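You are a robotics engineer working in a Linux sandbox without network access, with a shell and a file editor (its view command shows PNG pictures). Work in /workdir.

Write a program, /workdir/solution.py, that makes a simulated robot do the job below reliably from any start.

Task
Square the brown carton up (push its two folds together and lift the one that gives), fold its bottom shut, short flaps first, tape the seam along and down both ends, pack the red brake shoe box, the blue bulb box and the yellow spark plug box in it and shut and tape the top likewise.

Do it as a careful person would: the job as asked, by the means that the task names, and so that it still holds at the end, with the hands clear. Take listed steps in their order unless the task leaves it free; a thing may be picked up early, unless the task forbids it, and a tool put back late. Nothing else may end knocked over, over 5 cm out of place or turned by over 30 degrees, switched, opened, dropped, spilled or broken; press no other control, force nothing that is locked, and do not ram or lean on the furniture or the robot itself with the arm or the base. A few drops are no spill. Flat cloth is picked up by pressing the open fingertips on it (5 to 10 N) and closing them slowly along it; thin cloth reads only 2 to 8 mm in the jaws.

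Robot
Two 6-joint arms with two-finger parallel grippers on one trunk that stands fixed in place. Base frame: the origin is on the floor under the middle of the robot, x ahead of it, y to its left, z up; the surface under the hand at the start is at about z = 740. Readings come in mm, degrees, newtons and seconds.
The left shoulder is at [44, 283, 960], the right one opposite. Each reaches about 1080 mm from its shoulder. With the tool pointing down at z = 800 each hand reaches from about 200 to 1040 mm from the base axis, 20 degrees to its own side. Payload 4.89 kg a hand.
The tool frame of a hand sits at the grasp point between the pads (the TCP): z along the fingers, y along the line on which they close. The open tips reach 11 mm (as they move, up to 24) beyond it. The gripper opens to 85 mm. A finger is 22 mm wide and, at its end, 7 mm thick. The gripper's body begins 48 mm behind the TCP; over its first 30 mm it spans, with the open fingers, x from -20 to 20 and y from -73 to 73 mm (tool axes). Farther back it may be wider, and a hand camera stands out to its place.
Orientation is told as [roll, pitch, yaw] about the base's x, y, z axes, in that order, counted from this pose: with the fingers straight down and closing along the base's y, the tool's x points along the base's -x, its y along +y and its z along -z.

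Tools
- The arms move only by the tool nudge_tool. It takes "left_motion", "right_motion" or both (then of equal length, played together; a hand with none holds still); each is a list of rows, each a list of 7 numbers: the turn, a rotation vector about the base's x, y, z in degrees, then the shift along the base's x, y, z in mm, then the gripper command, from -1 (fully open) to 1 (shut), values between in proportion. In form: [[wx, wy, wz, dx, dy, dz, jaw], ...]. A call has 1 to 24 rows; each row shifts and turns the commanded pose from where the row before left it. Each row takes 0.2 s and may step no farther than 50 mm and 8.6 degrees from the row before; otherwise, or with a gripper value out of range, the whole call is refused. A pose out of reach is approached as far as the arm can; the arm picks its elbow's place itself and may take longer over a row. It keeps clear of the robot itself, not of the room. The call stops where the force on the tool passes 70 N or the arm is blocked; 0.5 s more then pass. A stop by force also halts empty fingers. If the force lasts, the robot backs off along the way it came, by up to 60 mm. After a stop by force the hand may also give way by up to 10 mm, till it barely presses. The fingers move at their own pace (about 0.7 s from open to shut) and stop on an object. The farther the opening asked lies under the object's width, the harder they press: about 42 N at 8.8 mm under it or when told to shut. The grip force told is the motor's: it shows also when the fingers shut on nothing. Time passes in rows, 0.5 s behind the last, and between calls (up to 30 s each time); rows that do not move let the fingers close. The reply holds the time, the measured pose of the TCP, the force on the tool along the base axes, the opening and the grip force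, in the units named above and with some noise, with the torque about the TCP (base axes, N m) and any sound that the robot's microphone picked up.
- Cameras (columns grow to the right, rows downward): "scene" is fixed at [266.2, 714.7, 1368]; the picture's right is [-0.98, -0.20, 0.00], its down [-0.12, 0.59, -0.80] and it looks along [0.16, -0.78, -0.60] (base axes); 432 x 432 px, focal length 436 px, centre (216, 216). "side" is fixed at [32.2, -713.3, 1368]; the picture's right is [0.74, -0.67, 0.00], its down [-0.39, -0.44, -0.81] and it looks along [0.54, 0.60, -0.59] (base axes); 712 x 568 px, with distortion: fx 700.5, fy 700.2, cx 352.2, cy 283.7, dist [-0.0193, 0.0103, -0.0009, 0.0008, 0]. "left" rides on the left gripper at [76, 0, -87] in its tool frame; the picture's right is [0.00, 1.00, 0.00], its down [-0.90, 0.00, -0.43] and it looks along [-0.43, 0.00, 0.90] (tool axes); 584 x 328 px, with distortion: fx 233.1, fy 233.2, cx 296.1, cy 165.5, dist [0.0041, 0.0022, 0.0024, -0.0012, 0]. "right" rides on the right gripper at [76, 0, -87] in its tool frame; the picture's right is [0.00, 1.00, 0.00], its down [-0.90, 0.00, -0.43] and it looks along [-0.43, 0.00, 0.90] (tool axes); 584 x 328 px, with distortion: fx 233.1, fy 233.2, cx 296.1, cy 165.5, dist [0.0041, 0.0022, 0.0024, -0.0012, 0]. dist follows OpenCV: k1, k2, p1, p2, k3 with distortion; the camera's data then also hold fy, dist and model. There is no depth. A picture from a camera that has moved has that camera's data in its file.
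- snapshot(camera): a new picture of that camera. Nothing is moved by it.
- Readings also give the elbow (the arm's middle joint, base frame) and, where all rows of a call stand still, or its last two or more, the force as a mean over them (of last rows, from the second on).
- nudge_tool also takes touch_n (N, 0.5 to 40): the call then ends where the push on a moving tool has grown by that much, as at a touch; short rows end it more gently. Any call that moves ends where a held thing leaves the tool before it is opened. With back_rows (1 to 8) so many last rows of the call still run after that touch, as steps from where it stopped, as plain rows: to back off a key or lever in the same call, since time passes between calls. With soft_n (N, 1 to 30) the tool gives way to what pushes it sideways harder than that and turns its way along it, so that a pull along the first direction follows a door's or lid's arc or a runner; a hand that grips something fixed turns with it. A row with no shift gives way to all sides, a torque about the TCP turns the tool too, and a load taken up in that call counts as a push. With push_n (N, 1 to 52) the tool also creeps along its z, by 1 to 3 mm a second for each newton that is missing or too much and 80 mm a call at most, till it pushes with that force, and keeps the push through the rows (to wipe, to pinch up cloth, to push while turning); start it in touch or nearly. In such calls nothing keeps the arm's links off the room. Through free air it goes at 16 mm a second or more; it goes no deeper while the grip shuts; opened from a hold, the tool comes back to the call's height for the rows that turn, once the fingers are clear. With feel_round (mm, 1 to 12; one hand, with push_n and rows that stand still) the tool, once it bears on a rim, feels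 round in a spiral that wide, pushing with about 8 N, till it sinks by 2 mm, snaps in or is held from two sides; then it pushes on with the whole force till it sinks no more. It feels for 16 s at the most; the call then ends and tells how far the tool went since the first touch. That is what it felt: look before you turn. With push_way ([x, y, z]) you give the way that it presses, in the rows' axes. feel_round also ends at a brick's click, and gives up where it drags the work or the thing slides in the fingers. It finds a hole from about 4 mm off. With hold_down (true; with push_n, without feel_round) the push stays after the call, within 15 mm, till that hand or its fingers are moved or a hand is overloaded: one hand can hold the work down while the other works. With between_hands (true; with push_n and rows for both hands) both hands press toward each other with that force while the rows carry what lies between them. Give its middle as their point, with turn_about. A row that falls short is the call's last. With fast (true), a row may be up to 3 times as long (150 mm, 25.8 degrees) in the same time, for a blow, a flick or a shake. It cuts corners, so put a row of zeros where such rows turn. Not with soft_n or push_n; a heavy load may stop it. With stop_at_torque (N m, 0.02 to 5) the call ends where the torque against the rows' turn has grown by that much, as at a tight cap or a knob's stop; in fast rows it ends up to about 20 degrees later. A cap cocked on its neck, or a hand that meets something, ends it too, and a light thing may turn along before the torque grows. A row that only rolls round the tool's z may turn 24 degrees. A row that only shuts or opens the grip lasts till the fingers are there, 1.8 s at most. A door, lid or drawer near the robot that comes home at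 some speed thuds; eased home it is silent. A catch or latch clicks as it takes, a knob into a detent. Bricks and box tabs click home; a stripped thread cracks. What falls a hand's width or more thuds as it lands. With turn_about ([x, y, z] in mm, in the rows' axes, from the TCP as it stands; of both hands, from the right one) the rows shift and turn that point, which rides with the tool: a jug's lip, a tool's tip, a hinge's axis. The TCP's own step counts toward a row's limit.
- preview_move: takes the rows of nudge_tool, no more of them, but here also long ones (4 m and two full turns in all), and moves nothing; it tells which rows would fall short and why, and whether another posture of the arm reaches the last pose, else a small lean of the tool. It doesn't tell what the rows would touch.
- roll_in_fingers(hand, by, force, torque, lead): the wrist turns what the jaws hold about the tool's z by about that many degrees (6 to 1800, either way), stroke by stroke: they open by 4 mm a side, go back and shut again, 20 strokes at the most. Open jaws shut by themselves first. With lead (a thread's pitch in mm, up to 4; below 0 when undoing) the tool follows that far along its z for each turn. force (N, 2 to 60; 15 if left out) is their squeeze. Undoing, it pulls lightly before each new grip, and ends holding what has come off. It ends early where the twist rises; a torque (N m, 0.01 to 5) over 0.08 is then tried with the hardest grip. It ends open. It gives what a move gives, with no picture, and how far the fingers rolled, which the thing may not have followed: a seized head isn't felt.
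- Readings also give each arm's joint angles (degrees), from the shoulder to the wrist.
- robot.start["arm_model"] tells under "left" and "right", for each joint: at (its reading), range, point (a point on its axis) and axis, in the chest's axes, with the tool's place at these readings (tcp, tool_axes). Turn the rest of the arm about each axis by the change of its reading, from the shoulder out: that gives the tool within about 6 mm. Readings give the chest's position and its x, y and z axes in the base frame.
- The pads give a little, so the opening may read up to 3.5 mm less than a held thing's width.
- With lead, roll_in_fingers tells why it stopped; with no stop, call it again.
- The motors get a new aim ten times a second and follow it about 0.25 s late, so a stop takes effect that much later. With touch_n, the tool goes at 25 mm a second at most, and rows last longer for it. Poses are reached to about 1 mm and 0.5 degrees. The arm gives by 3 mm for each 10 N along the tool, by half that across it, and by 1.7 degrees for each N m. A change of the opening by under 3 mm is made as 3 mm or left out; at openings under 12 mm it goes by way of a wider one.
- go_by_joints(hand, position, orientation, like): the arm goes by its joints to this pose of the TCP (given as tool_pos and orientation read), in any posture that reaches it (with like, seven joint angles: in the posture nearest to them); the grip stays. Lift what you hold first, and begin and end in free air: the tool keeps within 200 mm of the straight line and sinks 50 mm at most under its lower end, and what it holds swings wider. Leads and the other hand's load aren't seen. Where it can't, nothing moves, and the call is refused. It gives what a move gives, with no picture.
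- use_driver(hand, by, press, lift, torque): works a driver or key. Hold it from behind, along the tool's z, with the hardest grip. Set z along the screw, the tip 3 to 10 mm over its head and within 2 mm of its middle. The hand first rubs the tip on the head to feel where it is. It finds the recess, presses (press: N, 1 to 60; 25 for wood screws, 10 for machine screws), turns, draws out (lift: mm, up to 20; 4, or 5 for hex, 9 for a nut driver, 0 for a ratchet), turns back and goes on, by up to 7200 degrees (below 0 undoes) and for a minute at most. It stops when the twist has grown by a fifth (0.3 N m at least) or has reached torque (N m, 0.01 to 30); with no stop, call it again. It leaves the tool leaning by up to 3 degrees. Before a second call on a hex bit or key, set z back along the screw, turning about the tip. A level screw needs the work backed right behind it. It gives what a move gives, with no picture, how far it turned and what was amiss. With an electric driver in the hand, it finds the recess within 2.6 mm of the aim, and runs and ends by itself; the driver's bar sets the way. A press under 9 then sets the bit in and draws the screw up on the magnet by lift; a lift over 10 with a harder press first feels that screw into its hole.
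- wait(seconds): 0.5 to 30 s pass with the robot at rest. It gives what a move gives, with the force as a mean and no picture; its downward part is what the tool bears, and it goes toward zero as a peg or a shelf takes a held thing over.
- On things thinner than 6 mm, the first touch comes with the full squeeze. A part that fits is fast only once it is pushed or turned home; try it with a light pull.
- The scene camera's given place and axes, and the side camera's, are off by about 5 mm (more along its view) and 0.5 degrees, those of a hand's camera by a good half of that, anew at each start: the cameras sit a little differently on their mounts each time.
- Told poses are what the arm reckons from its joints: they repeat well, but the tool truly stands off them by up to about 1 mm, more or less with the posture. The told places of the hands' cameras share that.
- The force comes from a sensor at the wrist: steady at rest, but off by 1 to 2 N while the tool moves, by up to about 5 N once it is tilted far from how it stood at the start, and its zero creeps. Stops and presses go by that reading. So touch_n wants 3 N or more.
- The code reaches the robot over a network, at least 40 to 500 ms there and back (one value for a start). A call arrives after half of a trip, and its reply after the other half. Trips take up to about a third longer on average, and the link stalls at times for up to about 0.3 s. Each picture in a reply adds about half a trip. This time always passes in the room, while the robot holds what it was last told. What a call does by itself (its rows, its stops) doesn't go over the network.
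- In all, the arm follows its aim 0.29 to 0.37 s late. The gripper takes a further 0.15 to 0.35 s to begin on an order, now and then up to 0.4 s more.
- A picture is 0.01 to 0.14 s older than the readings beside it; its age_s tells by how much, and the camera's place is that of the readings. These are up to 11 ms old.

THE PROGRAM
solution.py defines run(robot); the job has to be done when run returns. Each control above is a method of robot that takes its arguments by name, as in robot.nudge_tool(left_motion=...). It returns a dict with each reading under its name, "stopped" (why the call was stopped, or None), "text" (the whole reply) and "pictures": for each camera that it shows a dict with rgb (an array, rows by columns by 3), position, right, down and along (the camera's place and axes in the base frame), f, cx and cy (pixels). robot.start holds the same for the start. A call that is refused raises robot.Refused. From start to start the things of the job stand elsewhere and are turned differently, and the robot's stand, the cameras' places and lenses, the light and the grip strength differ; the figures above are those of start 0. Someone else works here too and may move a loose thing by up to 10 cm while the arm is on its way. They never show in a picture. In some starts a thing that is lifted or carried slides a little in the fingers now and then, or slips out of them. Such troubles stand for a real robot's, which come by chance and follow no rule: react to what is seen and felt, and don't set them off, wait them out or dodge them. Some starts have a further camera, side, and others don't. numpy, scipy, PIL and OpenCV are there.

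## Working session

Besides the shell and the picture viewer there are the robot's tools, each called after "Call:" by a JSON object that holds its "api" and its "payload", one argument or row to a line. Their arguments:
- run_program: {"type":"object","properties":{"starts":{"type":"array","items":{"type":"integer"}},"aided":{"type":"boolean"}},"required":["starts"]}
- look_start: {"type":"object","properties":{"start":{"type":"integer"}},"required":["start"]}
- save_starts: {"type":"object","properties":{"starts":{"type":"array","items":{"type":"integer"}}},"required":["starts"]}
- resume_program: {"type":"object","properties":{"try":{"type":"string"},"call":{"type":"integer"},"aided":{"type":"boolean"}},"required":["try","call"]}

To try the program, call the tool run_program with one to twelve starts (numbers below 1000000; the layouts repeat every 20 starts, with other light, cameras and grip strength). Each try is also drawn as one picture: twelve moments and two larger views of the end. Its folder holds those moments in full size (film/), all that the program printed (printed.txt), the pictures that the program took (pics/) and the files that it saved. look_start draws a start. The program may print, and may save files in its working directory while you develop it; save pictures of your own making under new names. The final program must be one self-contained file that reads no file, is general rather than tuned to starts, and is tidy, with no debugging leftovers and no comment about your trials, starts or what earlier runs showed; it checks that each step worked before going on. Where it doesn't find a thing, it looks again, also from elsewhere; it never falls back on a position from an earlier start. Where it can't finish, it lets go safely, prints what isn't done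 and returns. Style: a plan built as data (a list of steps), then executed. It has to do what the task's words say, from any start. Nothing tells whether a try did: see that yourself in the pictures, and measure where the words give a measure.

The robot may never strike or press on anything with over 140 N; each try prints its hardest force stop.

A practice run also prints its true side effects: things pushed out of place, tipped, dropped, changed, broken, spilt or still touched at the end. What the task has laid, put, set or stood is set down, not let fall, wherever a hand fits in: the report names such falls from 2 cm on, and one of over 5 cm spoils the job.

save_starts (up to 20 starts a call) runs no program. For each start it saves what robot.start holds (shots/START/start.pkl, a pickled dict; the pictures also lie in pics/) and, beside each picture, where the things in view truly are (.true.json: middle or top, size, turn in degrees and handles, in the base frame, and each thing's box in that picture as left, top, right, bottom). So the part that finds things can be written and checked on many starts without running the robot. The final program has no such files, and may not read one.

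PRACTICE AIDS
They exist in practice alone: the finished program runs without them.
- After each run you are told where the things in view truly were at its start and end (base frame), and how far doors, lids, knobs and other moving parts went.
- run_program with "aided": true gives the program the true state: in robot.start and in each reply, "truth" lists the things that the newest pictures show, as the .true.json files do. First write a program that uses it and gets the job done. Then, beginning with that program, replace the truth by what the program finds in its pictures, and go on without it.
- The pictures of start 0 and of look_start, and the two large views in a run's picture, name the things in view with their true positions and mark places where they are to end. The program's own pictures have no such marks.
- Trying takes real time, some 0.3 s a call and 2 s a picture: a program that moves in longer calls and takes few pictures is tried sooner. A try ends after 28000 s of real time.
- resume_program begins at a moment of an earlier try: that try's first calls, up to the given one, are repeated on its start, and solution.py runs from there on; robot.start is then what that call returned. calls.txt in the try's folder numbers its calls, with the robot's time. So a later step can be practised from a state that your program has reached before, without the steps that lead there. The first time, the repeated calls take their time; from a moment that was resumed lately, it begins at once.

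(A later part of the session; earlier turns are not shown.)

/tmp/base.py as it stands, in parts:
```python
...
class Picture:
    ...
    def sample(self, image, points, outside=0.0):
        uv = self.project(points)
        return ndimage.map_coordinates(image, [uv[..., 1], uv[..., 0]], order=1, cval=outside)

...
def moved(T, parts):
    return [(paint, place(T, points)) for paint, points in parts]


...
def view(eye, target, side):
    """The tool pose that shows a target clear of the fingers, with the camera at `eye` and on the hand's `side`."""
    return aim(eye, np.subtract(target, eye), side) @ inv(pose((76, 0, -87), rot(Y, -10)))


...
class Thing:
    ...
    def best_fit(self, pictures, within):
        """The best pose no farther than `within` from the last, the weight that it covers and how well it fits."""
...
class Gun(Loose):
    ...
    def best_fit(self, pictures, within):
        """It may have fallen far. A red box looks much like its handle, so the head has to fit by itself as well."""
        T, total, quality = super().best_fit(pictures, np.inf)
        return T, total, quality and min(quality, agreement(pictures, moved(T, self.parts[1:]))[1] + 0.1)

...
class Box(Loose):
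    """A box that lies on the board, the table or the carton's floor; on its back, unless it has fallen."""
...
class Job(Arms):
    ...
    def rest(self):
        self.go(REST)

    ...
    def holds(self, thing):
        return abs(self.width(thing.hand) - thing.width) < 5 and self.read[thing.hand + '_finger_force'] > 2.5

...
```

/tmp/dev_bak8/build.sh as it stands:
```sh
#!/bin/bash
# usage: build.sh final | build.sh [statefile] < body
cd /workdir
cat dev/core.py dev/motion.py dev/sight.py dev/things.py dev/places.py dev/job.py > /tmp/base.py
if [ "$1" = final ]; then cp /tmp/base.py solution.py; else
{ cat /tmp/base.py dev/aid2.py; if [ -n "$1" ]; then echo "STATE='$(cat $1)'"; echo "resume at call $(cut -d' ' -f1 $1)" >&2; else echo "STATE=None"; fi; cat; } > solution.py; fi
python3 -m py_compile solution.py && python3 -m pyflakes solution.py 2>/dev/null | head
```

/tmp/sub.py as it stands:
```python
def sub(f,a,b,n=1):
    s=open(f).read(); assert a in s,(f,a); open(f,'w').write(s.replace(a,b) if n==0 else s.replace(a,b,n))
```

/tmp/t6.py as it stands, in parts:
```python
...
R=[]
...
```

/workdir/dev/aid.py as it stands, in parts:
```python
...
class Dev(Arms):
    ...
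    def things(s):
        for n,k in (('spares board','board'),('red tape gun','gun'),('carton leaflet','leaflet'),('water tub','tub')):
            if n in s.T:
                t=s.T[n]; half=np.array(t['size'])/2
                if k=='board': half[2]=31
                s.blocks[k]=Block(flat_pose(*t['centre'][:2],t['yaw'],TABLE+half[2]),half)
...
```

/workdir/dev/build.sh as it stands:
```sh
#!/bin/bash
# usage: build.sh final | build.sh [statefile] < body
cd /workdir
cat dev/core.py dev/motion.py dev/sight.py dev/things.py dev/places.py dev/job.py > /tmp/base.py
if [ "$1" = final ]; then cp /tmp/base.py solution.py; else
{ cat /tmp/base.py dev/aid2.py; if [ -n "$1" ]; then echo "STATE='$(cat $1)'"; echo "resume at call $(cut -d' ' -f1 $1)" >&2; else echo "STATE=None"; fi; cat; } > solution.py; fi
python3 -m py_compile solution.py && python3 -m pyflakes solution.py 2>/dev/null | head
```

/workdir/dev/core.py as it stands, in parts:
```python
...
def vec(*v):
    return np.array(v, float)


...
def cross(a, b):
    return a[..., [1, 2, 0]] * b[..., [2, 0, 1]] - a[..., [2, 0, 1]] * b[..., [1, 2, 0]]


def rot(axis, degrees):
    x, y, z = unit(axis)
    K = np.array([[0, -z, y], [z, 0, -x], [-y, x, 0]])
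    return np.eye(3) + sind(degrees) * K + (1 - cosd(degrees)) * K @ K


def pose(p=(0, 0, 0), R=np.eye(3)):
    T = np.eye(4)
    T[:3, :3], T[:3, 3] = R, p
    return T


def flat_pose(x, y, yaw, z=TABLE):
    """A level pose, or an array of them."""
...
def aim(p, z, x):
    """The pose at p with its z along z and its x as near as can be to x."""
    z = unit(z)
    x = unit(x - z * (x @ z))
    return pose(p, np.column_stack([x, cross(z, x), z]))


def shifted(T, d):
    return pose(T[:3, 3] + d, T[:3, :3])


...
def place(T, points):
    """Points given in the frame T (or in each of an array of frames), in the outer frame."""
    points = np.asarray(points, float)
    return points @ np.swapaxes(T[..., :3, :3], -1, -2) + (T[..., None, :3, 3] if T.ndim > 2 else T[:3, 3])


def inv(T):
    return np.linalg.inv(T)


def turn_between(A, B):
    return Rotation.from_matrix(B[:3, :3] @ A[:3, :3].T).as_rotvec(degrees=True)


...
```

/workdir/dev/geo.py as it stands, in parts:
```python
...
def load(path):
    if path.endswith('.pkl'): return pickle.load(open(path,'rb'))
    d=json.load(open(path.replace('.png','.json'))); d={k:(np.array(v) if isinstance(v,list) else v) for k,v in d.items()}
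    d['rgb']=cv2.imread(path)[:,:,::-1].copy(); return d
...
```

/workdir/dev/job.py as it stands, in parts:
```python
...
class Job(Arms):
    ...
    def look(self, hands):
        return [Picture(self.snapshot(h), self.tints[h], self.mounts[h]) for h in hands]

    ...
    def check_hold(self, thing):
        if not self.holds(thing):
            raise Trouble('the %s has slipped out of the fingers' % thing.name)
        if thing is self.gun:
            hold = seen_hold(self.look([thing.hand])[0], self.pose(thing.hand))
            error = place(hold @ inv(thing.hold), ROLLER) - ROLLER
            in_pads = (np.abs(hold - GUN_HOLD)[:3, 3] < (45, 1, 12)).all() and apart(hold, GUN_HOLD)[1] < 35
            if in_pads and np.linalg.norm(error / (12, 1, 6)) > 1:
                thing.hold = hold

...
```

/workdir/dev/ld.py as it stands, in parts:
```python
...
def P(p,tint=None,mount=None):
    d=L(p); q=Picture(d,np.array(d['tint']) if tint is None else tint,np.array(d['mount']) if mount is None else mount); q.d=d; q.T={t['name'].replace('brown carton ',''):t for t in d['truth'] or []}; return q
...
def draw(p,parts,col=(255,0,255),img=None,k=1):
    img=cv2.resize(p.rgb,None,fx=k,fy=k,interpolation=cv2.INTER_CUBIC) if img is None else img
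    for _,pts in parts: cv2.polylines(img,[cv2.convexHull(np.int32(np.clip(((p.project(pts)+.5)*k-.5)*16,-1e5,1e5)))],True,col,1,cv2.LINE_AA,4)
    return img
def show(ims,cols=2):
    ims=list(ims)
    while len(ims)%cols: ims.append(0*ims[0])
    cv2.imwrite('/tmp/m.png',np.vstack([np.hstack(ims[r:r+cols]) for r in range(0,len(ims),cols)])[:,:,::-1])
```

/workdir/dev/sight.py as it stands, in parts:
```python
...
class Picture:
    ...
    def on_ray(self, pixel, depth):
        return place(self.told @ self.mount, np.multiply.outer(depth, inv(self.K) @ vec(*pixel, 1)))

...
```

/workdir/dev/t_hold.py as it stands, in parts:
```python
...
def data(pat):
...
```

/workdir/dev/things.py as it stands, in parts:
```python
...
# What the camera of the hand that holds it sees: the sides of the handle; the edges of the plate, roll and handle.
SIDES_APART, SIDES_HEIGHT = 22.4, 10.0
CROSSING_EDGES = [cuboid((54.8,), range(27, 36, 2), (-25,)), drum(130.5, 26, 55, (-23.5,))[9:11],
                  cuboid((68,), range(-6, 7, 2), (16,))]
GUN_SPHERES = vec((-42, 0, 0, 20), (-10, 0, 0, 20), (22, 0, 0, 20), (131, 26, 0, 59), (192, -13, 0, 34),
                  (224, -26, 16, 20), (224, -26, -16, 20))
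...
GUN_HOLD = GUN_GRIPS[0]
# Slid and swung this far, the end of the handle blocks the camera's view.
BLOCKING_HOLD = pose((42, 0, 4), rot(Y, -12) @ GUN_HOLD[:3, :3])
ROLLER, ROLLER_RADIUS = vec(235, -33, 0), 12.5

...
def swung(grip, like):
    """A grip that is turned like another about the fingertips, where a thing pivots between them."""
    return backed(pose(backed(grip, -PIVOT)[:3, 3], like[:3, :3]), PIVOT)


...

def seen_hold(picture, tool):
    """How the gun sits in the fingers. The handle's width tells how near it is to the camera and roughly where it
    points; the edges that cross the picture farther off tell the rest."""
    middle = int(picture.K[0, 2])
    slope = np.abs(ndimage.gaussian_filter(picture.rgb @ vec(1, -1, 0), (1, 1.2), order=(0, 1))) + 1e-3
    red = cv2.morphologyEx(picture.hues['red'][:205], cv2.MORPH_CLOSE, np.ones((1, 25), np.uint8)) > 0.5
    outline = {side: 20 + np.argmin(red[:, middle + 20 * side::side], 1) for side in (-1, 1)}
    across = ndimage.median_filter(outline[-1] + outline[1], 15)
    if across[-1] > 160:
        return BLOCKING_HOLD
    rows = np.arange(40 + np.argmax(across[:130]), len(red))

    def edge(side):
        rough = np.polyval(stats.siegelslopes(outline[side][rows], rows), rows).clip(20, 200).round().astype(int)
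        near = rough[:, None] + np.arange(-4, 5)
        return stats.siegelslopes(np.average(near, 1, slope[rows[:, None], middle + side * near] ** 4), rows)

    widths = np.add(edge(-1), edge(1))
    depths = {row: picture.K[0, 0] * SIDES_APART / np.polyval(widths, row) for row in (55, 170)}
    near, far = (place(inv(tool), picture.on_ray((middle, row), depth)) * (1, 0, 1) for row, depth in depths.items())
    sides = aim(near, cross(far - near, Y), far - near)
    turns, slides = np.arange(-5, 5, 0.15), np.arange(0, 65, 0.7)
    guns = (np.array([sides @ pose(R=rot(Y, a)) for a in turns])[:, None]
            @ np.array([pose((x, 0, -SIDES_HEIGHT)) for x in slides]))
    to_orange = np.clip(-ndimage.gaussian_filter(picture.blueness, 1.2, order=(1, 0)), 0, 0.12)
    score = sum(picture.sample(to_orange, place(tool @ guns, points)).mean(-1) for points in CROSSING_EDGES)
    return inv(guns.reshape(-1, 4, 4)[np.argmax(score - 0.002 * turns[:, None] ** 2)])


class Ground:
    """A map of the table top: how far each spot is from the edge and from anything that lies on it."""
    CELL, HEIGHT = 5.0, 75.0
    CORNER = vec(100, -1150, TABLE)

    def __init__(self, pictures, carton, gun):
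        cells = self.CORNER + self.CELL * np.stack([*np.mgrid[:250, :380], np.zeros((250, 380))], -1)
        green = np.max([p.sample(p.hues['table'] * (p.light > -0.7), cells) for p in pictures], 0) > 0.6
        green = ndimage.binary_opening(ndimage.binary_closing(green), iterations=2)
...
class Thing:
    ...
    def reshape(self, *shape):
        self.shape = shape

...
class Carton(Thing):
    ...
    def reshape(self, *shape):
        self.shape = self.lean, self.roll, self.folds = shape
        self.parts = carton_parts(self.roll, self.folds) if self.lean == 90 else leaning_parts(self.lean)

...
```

View /tmp/m.png

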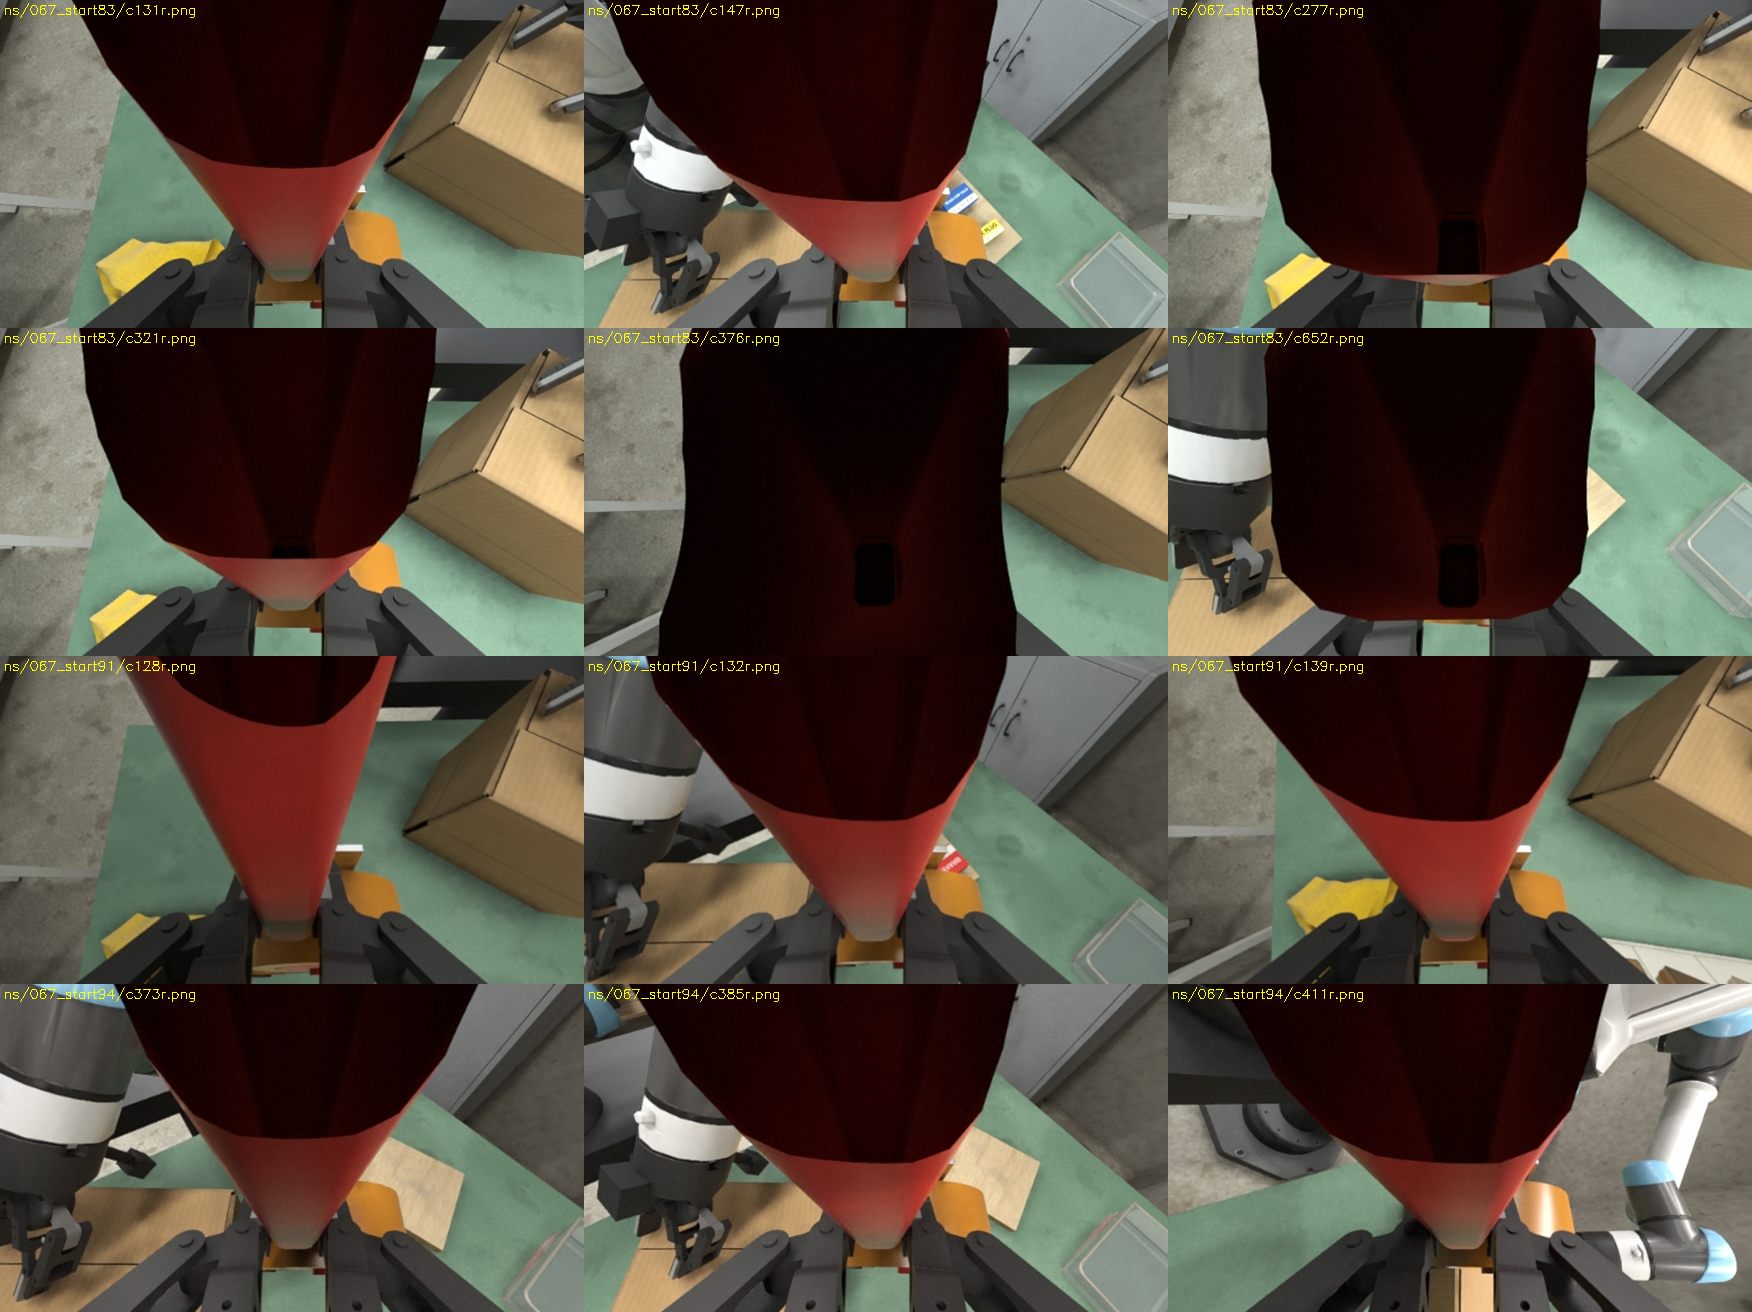

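```bash
cd /workdir; export OMP_NUM_THREADS=1; cat > /tmp/h1.py <<'E'
import sys; sys.argv=['x']; __name__='m'
exec(open('dev/t_hold.py').read())
D=[]
for f,p,tool,true,x in data(['runs/05[0-9]_*','runs/06[0-9]_*']):
    D.append((f,tool,true,x))
    m=int(p.K[0,2]); col=p.rgb[:,m-8:m+9].mean(1)
    s=np.log(col.sum(1)+25); g=ndimage.gaussian_filter1d(s,1.2,order=1)
    r=np.argmax(g[:300]>0.07); r=r+np.argmax(g[r:r+5])
    if col[3,1]<22 or x[0]<-2:
        ray=[place(true@inv(tool),p.on_ray((m,r),d)) for d in (10,30)]
        t=(16-ray[0][2])/(ray[1][2]-ray[0][2])
        print(f,x,'row',r,'g %.2f'%g[r],'top',col[3].round(),col[max(r-6,0)].round(),col[min(r+5,327)].round(),'depth %.1f'%(10+20*t))
pickle.dump(D,open('/tmp/holds.pkl','wb')); print(len(D))
E
python3 /tmp/h1.py > /tmp/h1.txt; wc -l /tmp/h1.txt; sed 's/_start/_/' /tmp/h1.txt | awk 'NR%3==0' | cut -c1-130 | head -70; grep -n "def on_ray" -A6 dev/sight.py
```

```text
126 /tmp/h1.txt
054_30/c127r [-13.4  -5.6  -1. ] row 197 g 0.12 top [10.  1.  0.] [26.  2.  1.] [14.  1.  1.] depth -14.9
055_31/c127r [ -0.3 -10.4  -4.7] row 121 g 0.36 top [23.  1.  1.] [23.  1.  1.] [106.  26.  20.] depth 18.9
055_31/c172r [ -0.1 -10.9  -4.9] row 128 g 0.34 top [18.  1.  1.] [17.  1.  1.] [88. 22. 17.] depth 19.4
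055_36/c123r [ -7.  -10.3  -1.6] row 116 g 0.27 top [211. 113. 106.] [25.  2.  0.] [71. 22. 19.] depth 18.9
055_36/c166r [-10.  -13.3  -2.3] row 202 g 0.11 top [190.  98.  91.] [25.  3.  2.] [22.  3.  2.] depth 16.1
056_25/c027r [-1.3 -1.5  0.9] row 290 g 0.35 top [76. 19. 15.] [61. 36. 15.] [175.  87.  67.] depth 240.9
057_25/c029r [-2.  -2.7  0.4] row 1 g 0.29 top [76. 23. 21.] [25.  0.  0.] [76. 21. 17.] depth 18.5
057_30/c097r [-3.  -2.7 -0.4] row 25 g 0.28 top [21.  1.  1.] [20.  1.  1.] [70. 18. 13.] depth 17.5
057_30/c121r [-1.1 -3.4 -0.6] row 290 g 0.36 top [68. 18. 13.] [41. 23.  8.] [122.  78.  58.] depth 213.5
058_40/c399r [-1.  -9.4 -1. ] row 286 g 0.33 top [68. 21. 18.] [48. 33. 14.] [123.  88.  62.] depth 191.3
058_46/c174r [-1.6 -7.4 -2. ] row 51 g 0.26 top [20.  1.  1.] [22.  1.  1.] [74. 18. 13.] depth 19.0
058_46/c351r [ -2.1 -12.1  -2.5] row 78 g 0.37 top [160.  53.  44.] [22.  1.  1.] [106.  35.  29.] depth 19.2
058_46/c590r [-2.  -4.6 -1.2] row 26 g 0.29 top [22.  1.  1.] [21.  0.  1.] [83. 23. 17.] depth 17.3
058_49/c376r [-4.2 -4.4  0.5] row 102 g 0.33 top [29.  2.  1.] [30.  2.  1.] [113.  31.  23.] depth 22.1
058_49/c417r [-4.7 -4.6  0.1] row 121 g 0.37 top [33.  1.  1.] [34.  2.  2.] [129.  35.  27.] depth 23.0
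058_50/c130r [ -3.2 -22.1   7.4] row 275 g 0.19 top [151.  71.  70.] [68. 42. 14.] [106.  71.  59.] depth 201.1
058_53/c413r [-1.8 -8.1 -0.8] row 22 g 0.36 top [33.  1.  1.] [33.  1.  2.] [122.  37.  31.] depth 18.0
063_56/c128r [ -5.2 -11.8  -1.1] row 148 g 0.36 top [232.  82.  70.] [36.  1.  1.] [128.  36.  26.] depth 19.8
063_56/c168r [ -6.  -13.   -1.6] row 166 g 0.38 top [190.  78.  70.] [23.  1.  0.] [101.  28.  21.] depth 19.7
063_58/c415r [-2.5 -3.7  0.5] row 282 g 0.22 top [90. 25. 20.] [58. 36. 12.] [108.  77.  59.] depth 220.5
063_72/c162r [-1.8 -2.7  1.1] row 35 g 0.33 top [16.  1.  1.] [17.  1.  1.] [72. 19. 15.] depth 18.9
063_72/c365r [ 0.2 -1.3  0.6] row 278 g 0.08 top [84. 21. 16.] [13.  7.  2.] [36. 20.  7.] depth 137.4
063_72/c414r [-1.5 -2.1  0.7] row 292 g 0.45 top [75. 20. 15.] [39. 21.  7.] [136.  85.  61.] depth 239.1
063_82/c568r [-3.1 -4.4 -0.7] row 283 g 0.30 top [92. 26. 20.] [56. 35. 11.] [124.  86.  67.] depth 212.3
067_79/c204r [-5.7 -4.8 -0.1] row 141 g 0.42 top [28.  1.  1.] [22.  1.  0.] [116.  37.  31.] depth 21.5
067_79/c568r [-4.5 -8.7  2.8] row 22 g 0.34 top [26.  1.  1.] [26.  1.  1.] [101.  28.  22.] depth 16.9
067_83/c147r [ -5.  -11.1  -1.8] row 201 g 0.49 top [31.  2.  1.] [25.  1.  1.] [145.  58.  48.] depth 21.3
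067_83/c207r [ -4.2 -11.   -1.8] row 182 g 0.44 top [29.  1.  1.] [27.  1.  1.] [127.  46.  38.] depth 21.3
067_83/c277r [ -6.7 -12.7  -4.2] row 214 g 0.11 top [17.  1.  0.] [26.  3.  2.] [21.  3.  3.] depth 7.3
067_83/c321r [ -5.6 -12.4  -2.1] row 211 g 0.09 top [25.  1.  2.] [24.  1.  2.] [21.  2.  2.] depth 18.9
067_83/c364r [ -5.5 -12.3  -1.7] row 208 g 0.49 top [22.  2.  2.] [19.  1.  1.] [118.  47.  39.] depth 20.7
067_83/c649r [ -7.4 -13.1  -1.8] row 211 g 0.09 top [20.  1.  1.] [22.  1.  1.] [17.  2.  2.] depth 10.3
067_87/c416r [-12.7  -6.4  -1.3] row 195 g 0.11 top [9. 1. 1.] [22.  3.  2.] [17.  1.  1.] depth 6.1
067_91/c128r [  0.3 -10.3  -2.8] row 70 g 0.34 top [27.  1.  1.] [29.  1.  1.] [118.  32.  25.] depth 20.0
067_91/c171r [  0.  -10.9  -3.2] row 60 g 0.37 top [32.  1.  1.] [33.  1.  1.] [128.  37.  29.] depth 18.1
067_91/c213r [ -0.  -11.   -3.2] row 73 g 0.32 top [26.  1.  1.] [25.  1.  1.] [97. 28. 22.] depth 19.3
067_91/c452r [  0.5 -11.2  -2.1] row 13 g 0.36 top [30.  1.  1.] [31.  1.  1.] [119.  35.  29.] depth 17.2
067_91/c495r [  0.4 -12.1  -2.9] row 27 g 0.35 top [23.  1.  1.] [23.  1.  1.] [96. 28. 23.] depth 17.2
067_94/c373r [-6.7 -5.3  0. ] row 154 g 0.35 top [21.  1.  1.] [22.  1.  0.] [87. 29. 22.] depth 22.9
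067_94/c429r [-8.3 -5.1 -0.8] row 188 g 0.44 top [25.  1.  1.] [17.  2.  1.] [110.  39.  31.] depth 21.6
067_97/c165r [  0.8 -11.5  -2.2] row 299 g 0.32 top [81. 22. 18.] [51. 31. 11.] [121.  80.  62.] depth 206.4
446
88:    def on_ray(self, pixel, depth):
89-        return place(self.told @ self.mount, np.multiply.outer(depth, inv(self.K) @ vec(*pixel, 1)))
90-
91-    def on_level(self, pixels, z):
92-        """Where the rays through these pixels meet the height z."""
93-        eye, rays = self.rays(pixels)
94-        return eye + rays * (z - eye[2]) / np.minimum(rays[:, 2:], -0.05)
```

```bash
cd /workdir; export OMP_NUM_THREADS=1; cat > /tmp/h2.py <<'E'
exec(open('dev/ld.py').read())
np.set_printoptions(precision=1,suppress=True,linewidth=200)
D=pickle.load(open('/tmp/holds.pkl','rb')); R=[]; PP=[]
for f,tool,true,x in D:
    p=P('runs/'+f); m=int(p.K[0,2]); col=p.rgb[:,m-8:m+9].mean(1)
    dark=col[:,1]<8
    lab,n=ndimage.label(dark); sizes=np.bincount(lab)[1:]
    if n and sizes.max()>3:
        rows=np.flatnonzero(lab==1+sizes.argmax())
        R.append((f,x,rows[0],rows[-1],[place(true@inv(tool),p.on_ray((m,rows[-1]),d)) for d in (0,1)],col[rows].mean(0)[1],col[min(rows[-1]+6,327),1]))
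    for a in ('rgb',): pass
pickle.dump(R,open('/tmp/dark.pkl','wb'))
G=[r for r in R if r[3]<300 and r[2]<100 and r[0][:3]>'054']
A=np.array([[r[4][1][2]-r[4][0][2],-1] for r in G]); b=-np.array([r[4][0][2] for r in G])
w=np.ones(len(G))
for i in range(5):
    c=np.linalg.lstsq(A*w[:,None],b*w,rcond=None)[0]; e=A@c-b; w=1/np.maximum(np.abs(e),1)
print(c,np.std(e),len(G))
for r,k in zip(G,e):
    if abs(k)>1.2 or r[3]>200: print(r[0],r[1],r[2],r[3],'%.1f'%k)
print('others')
for r in R:
    if not any(r is g for g in G): print(r[0],r[1],r[2],r[3])
print('darkG',max(r[5] for r in G),'brightG',min(r[6] for r in G))
E
python3 /tmp/h2.py
```

```text
[16.6 18. ] 1.0258124241281033 81
055_start36/c127r [-11.3 -11.7  -2.4] 94 229 -2.4
058_start46/c549r [-2.  -4.1 -0.8] 0 10 -1.9
058_start46/c590r [-2.  -4.6 -1.2] 0 25 -1.3
058_start49/c376r [-4.2 -4.4  0.5] 0 101 2.0
058_start49/c403r [-4.4 -4.8  0.6] 0 99 1.8
058_start49/c413r [-5.  -4.9  0.5] 0 121 1.6
058_start49/c417r [-4.7 -4.6  0.1] 0 120 2.1
058_start50/c451r [-5.  -7.9 -0.5] 0 110 -1.4
067_start79/c568r [-4.5 -8.7  2.8] 0 21 -1.7
067_start83/c277r [ -6.7 -12.7  -4.2] 0 272 -1.0
067_start83/c283r [ -7.4 -12.8  -4.3] 0 275 -1.9
067_start83/c290r [ -6.9 -13.3  -3.8] 0 277 -0.8
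067_start83/c321r [ -5.6 -12.4  -2.1] 0 229 -0.2
067_start83/c325r [ -6.2 -12.5  -2.2] 0 233 -0.6
067_start83/c331r [ -6.3 -12.6  -2.5] 0 241 -0.4
067_start83/c364r [ -5.5 -12.3  -1.7] 0 207 -0.8
067_start83/c368r [ -6.1 -12.6  -1.5] 0 214 -0.6
067_start83/c649r [ -7.4 -13.1  -1.8] 0 252 -1.2
067_start83/c652r [ -9.  -14.2  -2.7] 0 278 -2.5
067_start87/c416r [-12.7  -6.4  -1.3] 0 287 1.3
067_start87/c502r [-7.2 -5.  -0.7] 0 159 2.5
067_start91/c229r [  0.6 -10.6  -3.2] 0 73 1.2
067_start91/c452r [  0.5 -11.2  -2.1] 0 13 -1.4
067_start91/c468r [  0.3 -11.6  -2.4] 0 30 -1.5
067_start91/c495r [  0.4 -12.1  -2.9] 0 26 -1.4
067_start91/c505r [  0.6 -11.6  -2.9] 0 16 -1.5
others
050_start31/c422r [22.7  3.6 -0.5] 278 285
050_start57/c409r [21.8  2.1  0. ] 271 284
054_start30/c123r [-13.5  -5.1   0. ] 0 304
054_start30/c127r [-13.4  -5.6  -1. ] 0 308
054_start30/c214r [ -6.9 -15.1  -2.4] 72 193
055_start36/c138r [-11.2 -12.9  -2.5] 115 235
055_start36/c166r [-10.  -13.3  -2.3] 113 212
055_start36/c176r [ -9.9 -13.4  -2.5] 119 211
055_start36/c181r [-11.8 -13.8  -2.7] 136 247
058_start50/c106r [-15.7 -24.4   4.4] 118 257
058_start50/c111r [-15.8 -24.6   5.1] 118 257
063_start72/c365r [ 0.2 -1.3  0.6] 270 273
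067_start83/c376r [-12.  -14.2  -2.6] 0 327
darkG 2.556412729026035 brightG 10.352941176470589
```

```bash
cd /workdir; export OMP_NUM_THREADS=1; python3 - <<'E'
exec(open('/tmp/sub.py').read())
T='dev/things.py'
s=open(T).read()
a=s.index('def seen_hold'); b=s.index('class Ground')
new='''def handle_line(picture):
    """Two points on the held gun's handle, from its width in the picture's upper rows."""
    middle = int(picture.K[0, 2])
    slope = np.abs(ndimage.gaussian_filter(picture.rgb @ vec(1, -1, 0), (1, 1.2), order=(0, 1))) + 1e-3
    red = cv2.morphologyEx(picture.hues['red'][:205], cv2.MORPH_CLOSE, np.ones((1, 25), np.uint8)) > 0.5
    outline = {side: 20 + np.argmin(red[:, middle + 20 * side::side], 1) for side in (-1, 1)}
    across = ndimage.median_filter(outline[-1] + outline[1], 15)
    rows = np.arange(40 + np.argmax(across[:130]), len(red))

    def edge(side):
        rough = np.polyval(stats.siegelslopes(outline[side][rows], rows), rows).clip(20, 200).round().astype(int)
        near = rough[:, None] + np.arange(-4, 5)
        return stats.siegelslopes(np.average(near, 1, slope[rows[:, None], middle + side * near] ** 4), rows)

    widths = np.add(edge(-1), edge(1))
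    return [picture.on_ray((middle, row), picture.K[0, 0] * SIDES_APART / np.polyval(widths, row)) for row in (55, 170)]


def seen_hold(picture, tool):
    """How the gun sits in the fingers. The handle's width tells how near it is to the camera and roughly where it
    points, as does the row down to which it is too near to be seen; the edges that cross farther off tell the rest."""
    middle = int(picture.K[0, 2])
    black = ndimage.binary_opening(picture.rgb[:, middle - 8:middle + 9, 1].mean(1) < 7, np.ones(25))
    black_to = np.flatnonzero(black).max(initial=0)
    if black_to > 295:
        return BLOCKING_HOLD
    if black_to > 100:
        height = TOO_NEAR_HEIGHT
        ends = [picture.on_ray((middle, black_to), TOO_NEAR), place(tool @ inv(GUN_HOLD), (68, 0, height))]
    else:
        height, ends = SIDES_HEIGHT, handle_line(picture)
    near, far = place(inv(tool), ends) * (1, 0, 1)
    handle = aim(near, cross(far - near, Y), far - near)
    turns, slides = np.arange(-5, 5, 0.15), np.arange(0, 65, 0.7)
    guns = (np.array([handle @ pose(R=rot(Y, a)) for a in turns])[:, None]
            @ np.array([pose((x, 0, -height)) for x in slides]))
    to_orange = np.clip(-ndimage.gaussian_filter(picture.blueness, 1.2, order=(1, 0)), 0, 0.12)
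    score = sum(picture.sample(to_orange, place(tool @ guns, points)).mean(-1) for points in CROSSING_EDGES)
    return inv(guns.reshape(-1, 4, 4)[np.argmax(score - 0.002 * turns[:, None] ** 2)])


'''
open(T,'w').write(s[:a]+new+s[b:])
sub(T,'''SIDES_APART, SIDES_HEIGHT = 22.4, 10.0
''','''SIDES_APART, SIDES_HEIGHT = 22.4, 10.0
# Where the back of the handle, at this height, is nearer to the camera than this, it looks black.
TOO_NEAR, TOO_NEAR_HEIGHT = 16.6, 18.0
''')
E
dev/build.sh final
cat > dev/t_hold2.py <<'E'
exec(open('dev/ld.py').read())
np.set_printoptions(precision=1,suppress=True,linewidth=200)
D=pickle.load(open('/tmp/holds.pkl','rb')); dk={r[0]:r for r in pickle.load(open('/tmp/dark.pkl','rb'))}; E=[]
for f,tool,true,x in D:
    if len(sys.argv)>1 and not (f in dk and dk[f][3]>int(sys.argv[1])): continue
    h=seen_hold(P('runs/'+f),tool); e=(place(true@inv(h),ROLLER)-ROLLER)[[0,2]]; E.append(e)
    print(f,x,dk[f][3] if f in dk else '-',vec(turn_between(GUN_HOLD,h)[1],*(h-GUN_HOLD)[[0,2],3]),e,'<<<' if abs(e[0])>9 or abs(e[1])>6 else '')
print(np.mean(E,0),np.std(E,0))
E
python3 dev/t_hold2.py 60
```

```text
050_start31/c422r [22.7  3.6 -0.5] 285 [23.3  4.2  0.3] [-0.6  1.3] 
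050_start57/c409r [21.8  2.1  0. ] 284 [20.5 -1.6  2. ] [ 3.5 -6. ] 
054_start30/c123r [-13.5  -5.1   0. ] 304 [-12.  -15.   -0.1] [10.   5.3] <<<
054_start30/c127r [-13.4  -5.6  -1. ] 308 [-12.  -15.   -0.1] [9.4 3.9] <<<
054_start30/c214r [ -6.9 -15.1  -2.4] 193 [ -6.7 -14.3  -3. ] [-0.8  1.4] 
055_start31/c127r [ -0.3 -10.4  -4.7] 121 [-0.1 -9.2 -4.7] [-1.1  0.9] 
055_start31/c132r [ -0.2 -10.3  -3.6] 122 [ 0.  -9.1 -4.7] [-1.2  1.8] 
055_start31/c144r [ -0.2 -11.   -3.8] 130 [-0.1 -9.4 -4.7] [-1.6  1.1] 
055_start31/c172r [ -0.1 -10.9  -4.9] 128 [ -0.2 -10.   -4.8] [-0.8 -0.2] 
055_start31/c182r [  0.1 -10.9  -4.3] 126 [ -0.2 -13.5  -4.2] [ 2.6 -1.2] 
055_start31/c186r [ -0.5 -11.2  -5.4] 131 [ -0.4 -11.3  -4.5] [ 0.1 -0.4] 
055_start36/c123r [ -7.  -10.3  -1.6] 115 [-6.3 -9.1 -2.4] [-1.2  3.3] 
055_start36/c127r [-11.3 -11.7  -2.4] 229 [-9.6 -9.6 -2.9] [-2.1  5.9] 
055_start36/c138r [-11.2 -12.9  -2.5] 235 [-9.1 28.5 -4.3] [-41.6   7.3] <<<
055_start36/c166r [-10.  -13.3  -2.3] 212 [-8.9 -8.5 -2.8] [-4.8  4.1] 
055_start36/c176r [ -9.9 -13.4  -2.5] 211 [ -8.9 -10.3  -2.8] [-3.2  3.8] 
055_start36/c181r [-11.8 -13.8  -2.7] 247 [-10.3  -3.   -3.3] [-10.8   5.4] <<<
058_start46/c340r [ -3.3 -10.8  -2.9] 106 [-2.4 -8.2 -4.1] [-2.6  4. ] 
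058_start46/c351r [ -2.1 -12.1  -2.5] 77 [ -3.1 -15.7  -3.4] [ 3.5 -2.3] 
058_start46/c355r [ -4.4 -12.6  -2.8] 155 [ -4.4 -16.8  -3.8] [4.2 1.2] 
058_start49/c364r [-3.8 -3.3  1. ] 64 [-4.1 -3.4 -1. ] [0.1 1.2] 
058_start49/c376r [-4.2 -4.4  0.5] 101 [-4.4 -4.5 -1.2] [0.1 1. ] 
058_start49/c403r [-4.4 -4.8  0.6] 99 [-4.6 -3.7 -1.5] [-1.1  1.4] 
058_start49/c413r [-5.  -4.9  0.5] 121 [-5.  -5.7 -1. ] [0.8 1.4] 
058_start49/c417r [-4.7 -4.6  0.1] 120 [-5.  -4.8 -1.6] [0.2 0.8] 
058_start50/c106r [-15.7 -24.4   4.4] 257 [ -9.9 -15.   -1.3] [-10.1  25.2] <<<
058_start50/c111r [-15.8 -24.6   5.1] 257 [-8.9 -1.5 -1.6] [-24.1  28.3] <<<
058_start50/c451r [-5.  -7.9 -0.5] 110 [-4.5 -7.5  0.2] [-0.3  0.9] 
058_start50/c455r [-4.5 -7.9 -0.3] 110 [-4.5 -8.6 -0.1] [ 0.7 -0.5] 
063_start56/c114r [ -4.2 -10.9  -0.6] 121 [-4.2 -8.6 -1.7] [-2.3  1.1] 
063_start56/c118r [ -4.2 -10.8  -0.6] 126 [ -4.5 -10.7  -0.6] [-0.1 -1.2] 
063_start56/c128r [ -5.2 -11.8  -1.1] 147 [-4.7 -9.1 -1.5] [-2.6  2. ] 
063_start56/c154r [ -4.1 -12.2  -1.2] 141 [-4.5 -8.7 -1.5] [-3.5 -0.9] 
063_start56/c164r [ -4.  -13.1  -1.8] 130 [ -4.3 -14.4  -1.5] [ 1.3 -1.4] 
063_start56/c168r [ -6.  -13.   -1.6] 165 [ -5.6 -11.7  -1.7] [-1.3  1.4] 
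063_start72/c365r [ 0.2 -1.3  0.6] 273 [-0.2 -1.  -0.8] [-0.3  0.2] 
067_start79/c167r [-5.  -4.8 -0.3] 121 [-5.1 -5.8 -0.5] [ 1.  -0.1] 
067_start79/c178r [-5.9 -5.3 -0.6] 142 [-5.8 -5.9 -0.6] [0.6 0.3] 
067_start79/c204r [-5.7 -4.8 -0.1] 140 [-5.5 -3.6 -1.1] [-1.2  1.5] 
067_start79/c214r [-5.7 -5.2 -0.7] 145 [-5.9 -5.9 -0.6] [ 0.7 -0.7] 
067_start79/c218r [-5.7 -5.5  0.3] 146 [-6.1 -7.8 -0.1] [ 2.3 -1. ] 
067_start83/c131r [-3.8 -9.8 -0.9] 167 [-3.6 -8.9 -1.6] [-0.9  1.1] 
067_start83/c135r [-3.6 -9.6 -1.2] 169 [ -3.8 -10.1  -1.9] [0.5 0.1] 
067_start83/c147r [ -5.  -11.1  -1.8] 200 [ -4.5 -10.2  -2.3] [-0.8  2.3] 
067_start83/c170r [ -2.3 -10.8  -1.2] 138 [-2.4 -9.7 -1.9] [-1.1  0.3] 
067_start83/c203r [ -4.3 -10.3  -1.1] 175 [-3.9 -9.9 -1.4] [-0.3  1.6] 
067_start83/c207r [ -4.2 -11.   -1.8] 181 [-4.1 -9.6 -1.9] [-1.5  0.4] 
067_start83/c218r [ -5.1 -12.1  -1.8] 200 [ -4.6 -10.9  -2.3] [-1.2  1.9] 
067_start83/c241r [ -1.7 -11.5  -0.6] 109 [-1.6 -9.8 -1.5] [-1.7  1.5] 
067_start83/c277r [ -6.7 -12.7  -4.2] 272 [-5.7  3.9 -4.8] [-16.6   3.7] <<<
067_start83/c283r [ -7.4 -12.8  -4.3] 275 [-6.3 -8.  -4.4] [-4.8  3.9] 
067_start83/c290r [ -6.9 -13.3  -3.8] 277 [ -5.9 -11.6  -4.6] [-1.8  4. ] 
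067_start83/c321r [ -5.6 -12.4  -2.1] 229 [-5.2 -9.6 -2.6] [-2.8  1.8] 
067_start83/c325r [ -6.2 -12.5  -2.2] 233 [ -5.5 -11.1  -2.7] [-1.4  2.6] 
067_start83/c331r [ -6.3 -12.6  -2.5] 241 [ -5.7 -11.4  -3.2] [-1.3  2.9] 
067_start83/c364r [ -5.5 -12.3  -1.7] 207 [ -5.  -11.1  -1.8] [-1.2  1.8] 
067_start83/c368r [ -6.1 -12.6  -1.5] 214 [ -5.  -11.2  -2.6] [-1.4  4.5] 
067_start83/c376r [-12.  -14.2  -2.6] 327 [-12.  -15.   -0.1] [ 0.8 -2.5] 
067_start83/c649r [ -7.4 -13.1  -1.8] 252 [-6.  12.3 -2.8] [-25.5   4.8] <<<
067_start83/c652r [ -9.  -14.2  -2.7] 278 [ -5.6 -11.9  -5.6] [-2.7 14.1] <<<
067_start87/c416r [-12.7  -6.4  -1.3] 287 [-11.9  14.8  -3.9] [-21.2   4.9] <<<
067_start87/c498r [-7.5 -4.9 -0.9] 158 [-7.2 -5.2 -2.4] [0.2 2.2] 
067_start87/c502r [-7.2 -5.  -0.7] 159 [-7.5 -6.5 -2.8] [1.4 1.2] 
067_start91/c128r [  0.3 -10.3  -2.8] 69 [ -0.5 -11.2  -3.7] [ 1.  -1.8] 
067_start91/c132r [ -3.1 -11.7  -3.5] 163 [ -2.7 -12.1  -4.4] [0.4 2.5] 
067_start91/c139r [ -3.3 -12.2  -3.6] 164 [ -2.9 -13.2  -4.1] [1.  2.1] 
067_start91/c185r [  0.4 -10.2  -3.3] 74 [ -0.6 -12.2  -4.2] [ 2.  -2.5] 
067_start91/c213r [ -0.  -11.   -3.2] 73 [ -0.1 -10.2  -4.3] [-0.8  1. ] 
067_start91/c224r [  0.3 -11.1  -3.5] 68 [ -0.3 -13.3  -3.8] [ 2.2 -1.6] 
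067_start91/c229r [  0.6 -10.6  -3.2] 73 [ -0.7 -15.4  -3.6] [ 4.8 -3.9] 
067_start94/c373r [-6.7 -5.3  0. ] 154 [-6.5 -2.  -1.5] [-3.3  2.2] 
067_start94/c385r [-7.6 -5.2 -0.1] 178 [-7.5 -2.8 -1.1] [-2.5  1.4] 
067_start94/c411r [-8.  -5.3 -0.3] 178 [-7.2 -1.5 -1.9] [-3.8  4.2] 
067_start94/c429r [-8.3 -5.1 -0.8] 187 [-7.8 -3.1 -1.5] [-2.   2.4] 
[-2.2  2.3] [7.3 4.9]
```

```bash
cd /workdir; export OMP_NUM_THREADS=1; python3 - <<'E'
exec(open('/tmp/sub.py').read())
T='dev/things.py'
sub(T,'def seen_hold(picture, tool):','def seen_hold(picture, tool, before):')
sub(T,'''    if black_to > 295:
        return BLOCKING_HOLD
''','')
sub(T,'place(tool @ inv(GUN_HOLD), (68, 0, height))','place(tool @ inv(before), (68, 0, height))')
sub(T,'''    turns, slides =''','''    if black_to > 225:
        return swung(before, inv(handle))
    turns, slides =''')
sub(T,'''# Slid and swung this far, the end of the handle blocks the camera's view.
BLOCKING_HOLD = pose((42, 0, 4), rot(Y, -12) @ GUN_HOLD[:3, :3])
''','')
sub('dev/job.py','seen_hold(self.look([thing.hand])[0], self.pose(thing.hand))','seen_hold(self.look([thing.hand])[0], self.pose(thing.hand), thing.hold)')
sub('dev/t_hold2.py',"h=seen_hold(P('runs/'+f),tool)","b=swung(shifted(true,vec(2,0,1)),GUN_HOLD); h=seen_hold(P('runs/'+f),tool,b)")
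E
dev/build.sh final; python3 dev/t_hold2.py > /tmp/hold1.txt; awk '$0~/<<</' /tmp/hold1.txt; tail -1 /tmp/hold1.txt; grep -E "\] (2[2-9][0-9]|3[0-9][0-9]) \[" /tmp/hold1.txt | grep -v "<<<"
```

```text
050_start23/c123r [16.   2.8 -1.7] - [17.7  5.7 -3.7] [-3.   7.2] <<<
050_start23/c373r [15.9  1.9 -0.3] - [18.   5.7 -2.8] [-3.8  8.8] <<<
050_start23/c400r [16.   0.8 -0.3] - [17.7  2.8 -1.6] [-1.9  6.2] <<<
050_start31/c119r [20.6  2.8  0.1] - [19.4 -1.   4.7] [ 3.5 -8.5] <<<
050_start31/c367r [22.4  3.8 -0.8] - [20.5 -0.7  4.1] [  4.2 -10.8] <<<
050_start31/c383r [22.4  3.8  0.8] - [24.4  5.6 -0.7] [-1.8  7.6] <<<
050_start57/c108r [21.3  3.4 -0.2] - [19.9 -0.2  3.9] [ 3.3 -8.7] <<<
050_start57/c127r [20.7  3.1 -0.3] - [22.6  6.  -1.3] [-3.   6.6] <<<
050_start57/c349r [21.8  3.8  0.5] - [19.4 -0.5  5.2] [  3.7 -12. ] <<<
052_start36/c109r [19.2  2.1  5.1] - [16.2 -4.8 10.8] [  5.8 -15.3] <<<
058_start50/c106r [-15.7 -24.4   4.4] 257 [-12.6 -21.5   6.3] [-2.6  9. ] <<<
058_start50/c111r [-15.8 -24.6   5.1] 257 [-12.4 -21.6   7.1] [-2.6 10.1] <<<
067_start83/c376r [-12.  -14.2  -2.6] 327 [ -9.5 -11.5  -1. ] [-2.8  6.6] <<<
[ 0.7 -0.4] [1.6 2.6]
050_start31/c422r [22.7  3.6 -0.5] 285 [23.3  4.2  0.3] [-0.6  1.3] 
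050_start57/c409r [21.8  2.1  0. ] 284 [20.5 -1.6  2. ] [ 3.5 -6. ] 
054_start30/c123r [-13.5  -5.1   0. ] 304 [-14.   -3.2   0.9] [-1.9 -2.4] 
054_start30/c127r [-13.4  -5.6  -1. ] 308 [-13.4  -3.6   0. ] [-2.  -0.9] 
055_start36/c127r [-11.3 -11.7  -2.4] 229 [-10.3  -9.4  -1.1] [-2.3  1.9] 
055_start36/c138r [-11.2 -12.9  -2.5] 235 [-10.3 -10.7  -1.3] [-2.3  1.8] 
055_start36/c181r [-11.8 -13.8  -2.7] 247 [-10.8 -11.5  -1.5] [-2.3  2.3] 
063_start72/c365r [ 0.2 -1.3  0.6] 273 [-0.2 -1.  -0.8] [-0.3  0.2] 
067_start83/c277r [ -6.7 -12.7  -4.2] 272 [ -6.4 -10.6  -3.1] [-2.1  0.2] 
067_start83/c283r [ -7.4 -12.8  -4.3] 275 [ -6.6 -10.5  -3.1] [-2.3  1.7] 
067_start83/c290r [ -6.9 -13.3  -3.8] 277 [ -6.6 -11.2  -2.7] [-2.1  0.1] 
067_start83/c321r [ -5.6 -12.4  -2.1] 229 [ -5.7 -10.4  -1.1] [-2.  -1.3] 
067_start83/c325r [ -6.2 -12.5  -2.2] 233 [ -6.  -10.4  -1.2] [-2.  -0.5] 
067_start83/c331r [ -6.3 -12.6  -2.5] 241 [ -6.3 -10.6  -1.5] [-2.  -0.8] 
067_start83/c649r [ -7.4 -13.1  -1.8] 252 [ -6.8 -11.   -0.7] [-2.2  0.8] 
067_start83/c652r [ -9.  -14.2  -2.7] 278 [ -7.7 -11.8  -1.3] [-2.4  3.1] 
067_start87/c416r [-12.7  -6.4  -1.3] 287 [-14.3  -4.9  -0.7] [-1.7 -5.9] 
```

```bash
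cd /workdir; export OMP_NUM_THREADS=1; cat > /tmp/a.py <<'E'
exec(open('dev/ld.py').read())
p=P('runs/067_start84/c422l'); t=p.T.get('yellow spark plug box'); print(t and (t['centre'],t['yaw'],t['tilt']))
ims=[]
for sh in [(7,False),(7,True),(45,False),(45,True)]:
    b=Box('yellow'); b.place=flat_pose(430,-200,0); b.reshape(*sh); T,n,q=b.best_fit([p],200); print(sh,T[:2,3].round(),round(n),round(q,2))
    ims.append(draw(p,moved(T,b.parts)))
show(ims)
E
python3 /tmp/a.py; grep -h "fit [a-z]* box" runs/06[3-7]*/log.txt | grep -v "(7.0" | awk '{for(i=1;i<=NF;i++) if($i~/^q0/) q=substr($i,2); else if($i~/^n[0-9]/) n=substr($i,2); print q,n,$4}' | sort -n | awk 'NR<=25 || NR%40==0' | paste - - - - -
```

```text
([428.0, -179.0, 793.0], 72.0, 83)
(7, False) [ 446. -151.] 649 0.28
(7, True) [ 446. -152.] 639 0.29
(45, False) [ 431. -164.] 723 0.2
(45, True) [ 430. -163.] 713 0.19
0.35 230 yellow	0.38 1866 yellow	0.38 232 yellow	0.38 2562 yellow	0.38 2653 yellow
0.39 2682 yellow	0.40 1873 yellow	0.40 2650 yellow	0.40 2665 yellow	0.41 229 yellow
0.41 2759 yellow	0.42 1818 yellow	0.42 1909 yellow	0.42 2807 yellow	0.42 2839 yellow
0.43 1732 yellow	0.45 3013 yellow	0.45 3039 yellow	0.46 2945 yellow	0.47 2062 yellow
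0.48 1748 yellow	0.48 235 yellow	0.48 2711 yellow	0.48 2721 yellow	0.49 2171 yellow
0.55 1979 yellow	0.62 3782 yellow	0.66 3470 red	0.71 3318 blue	0.77 4428 blue
0.83 2822 blue				
```

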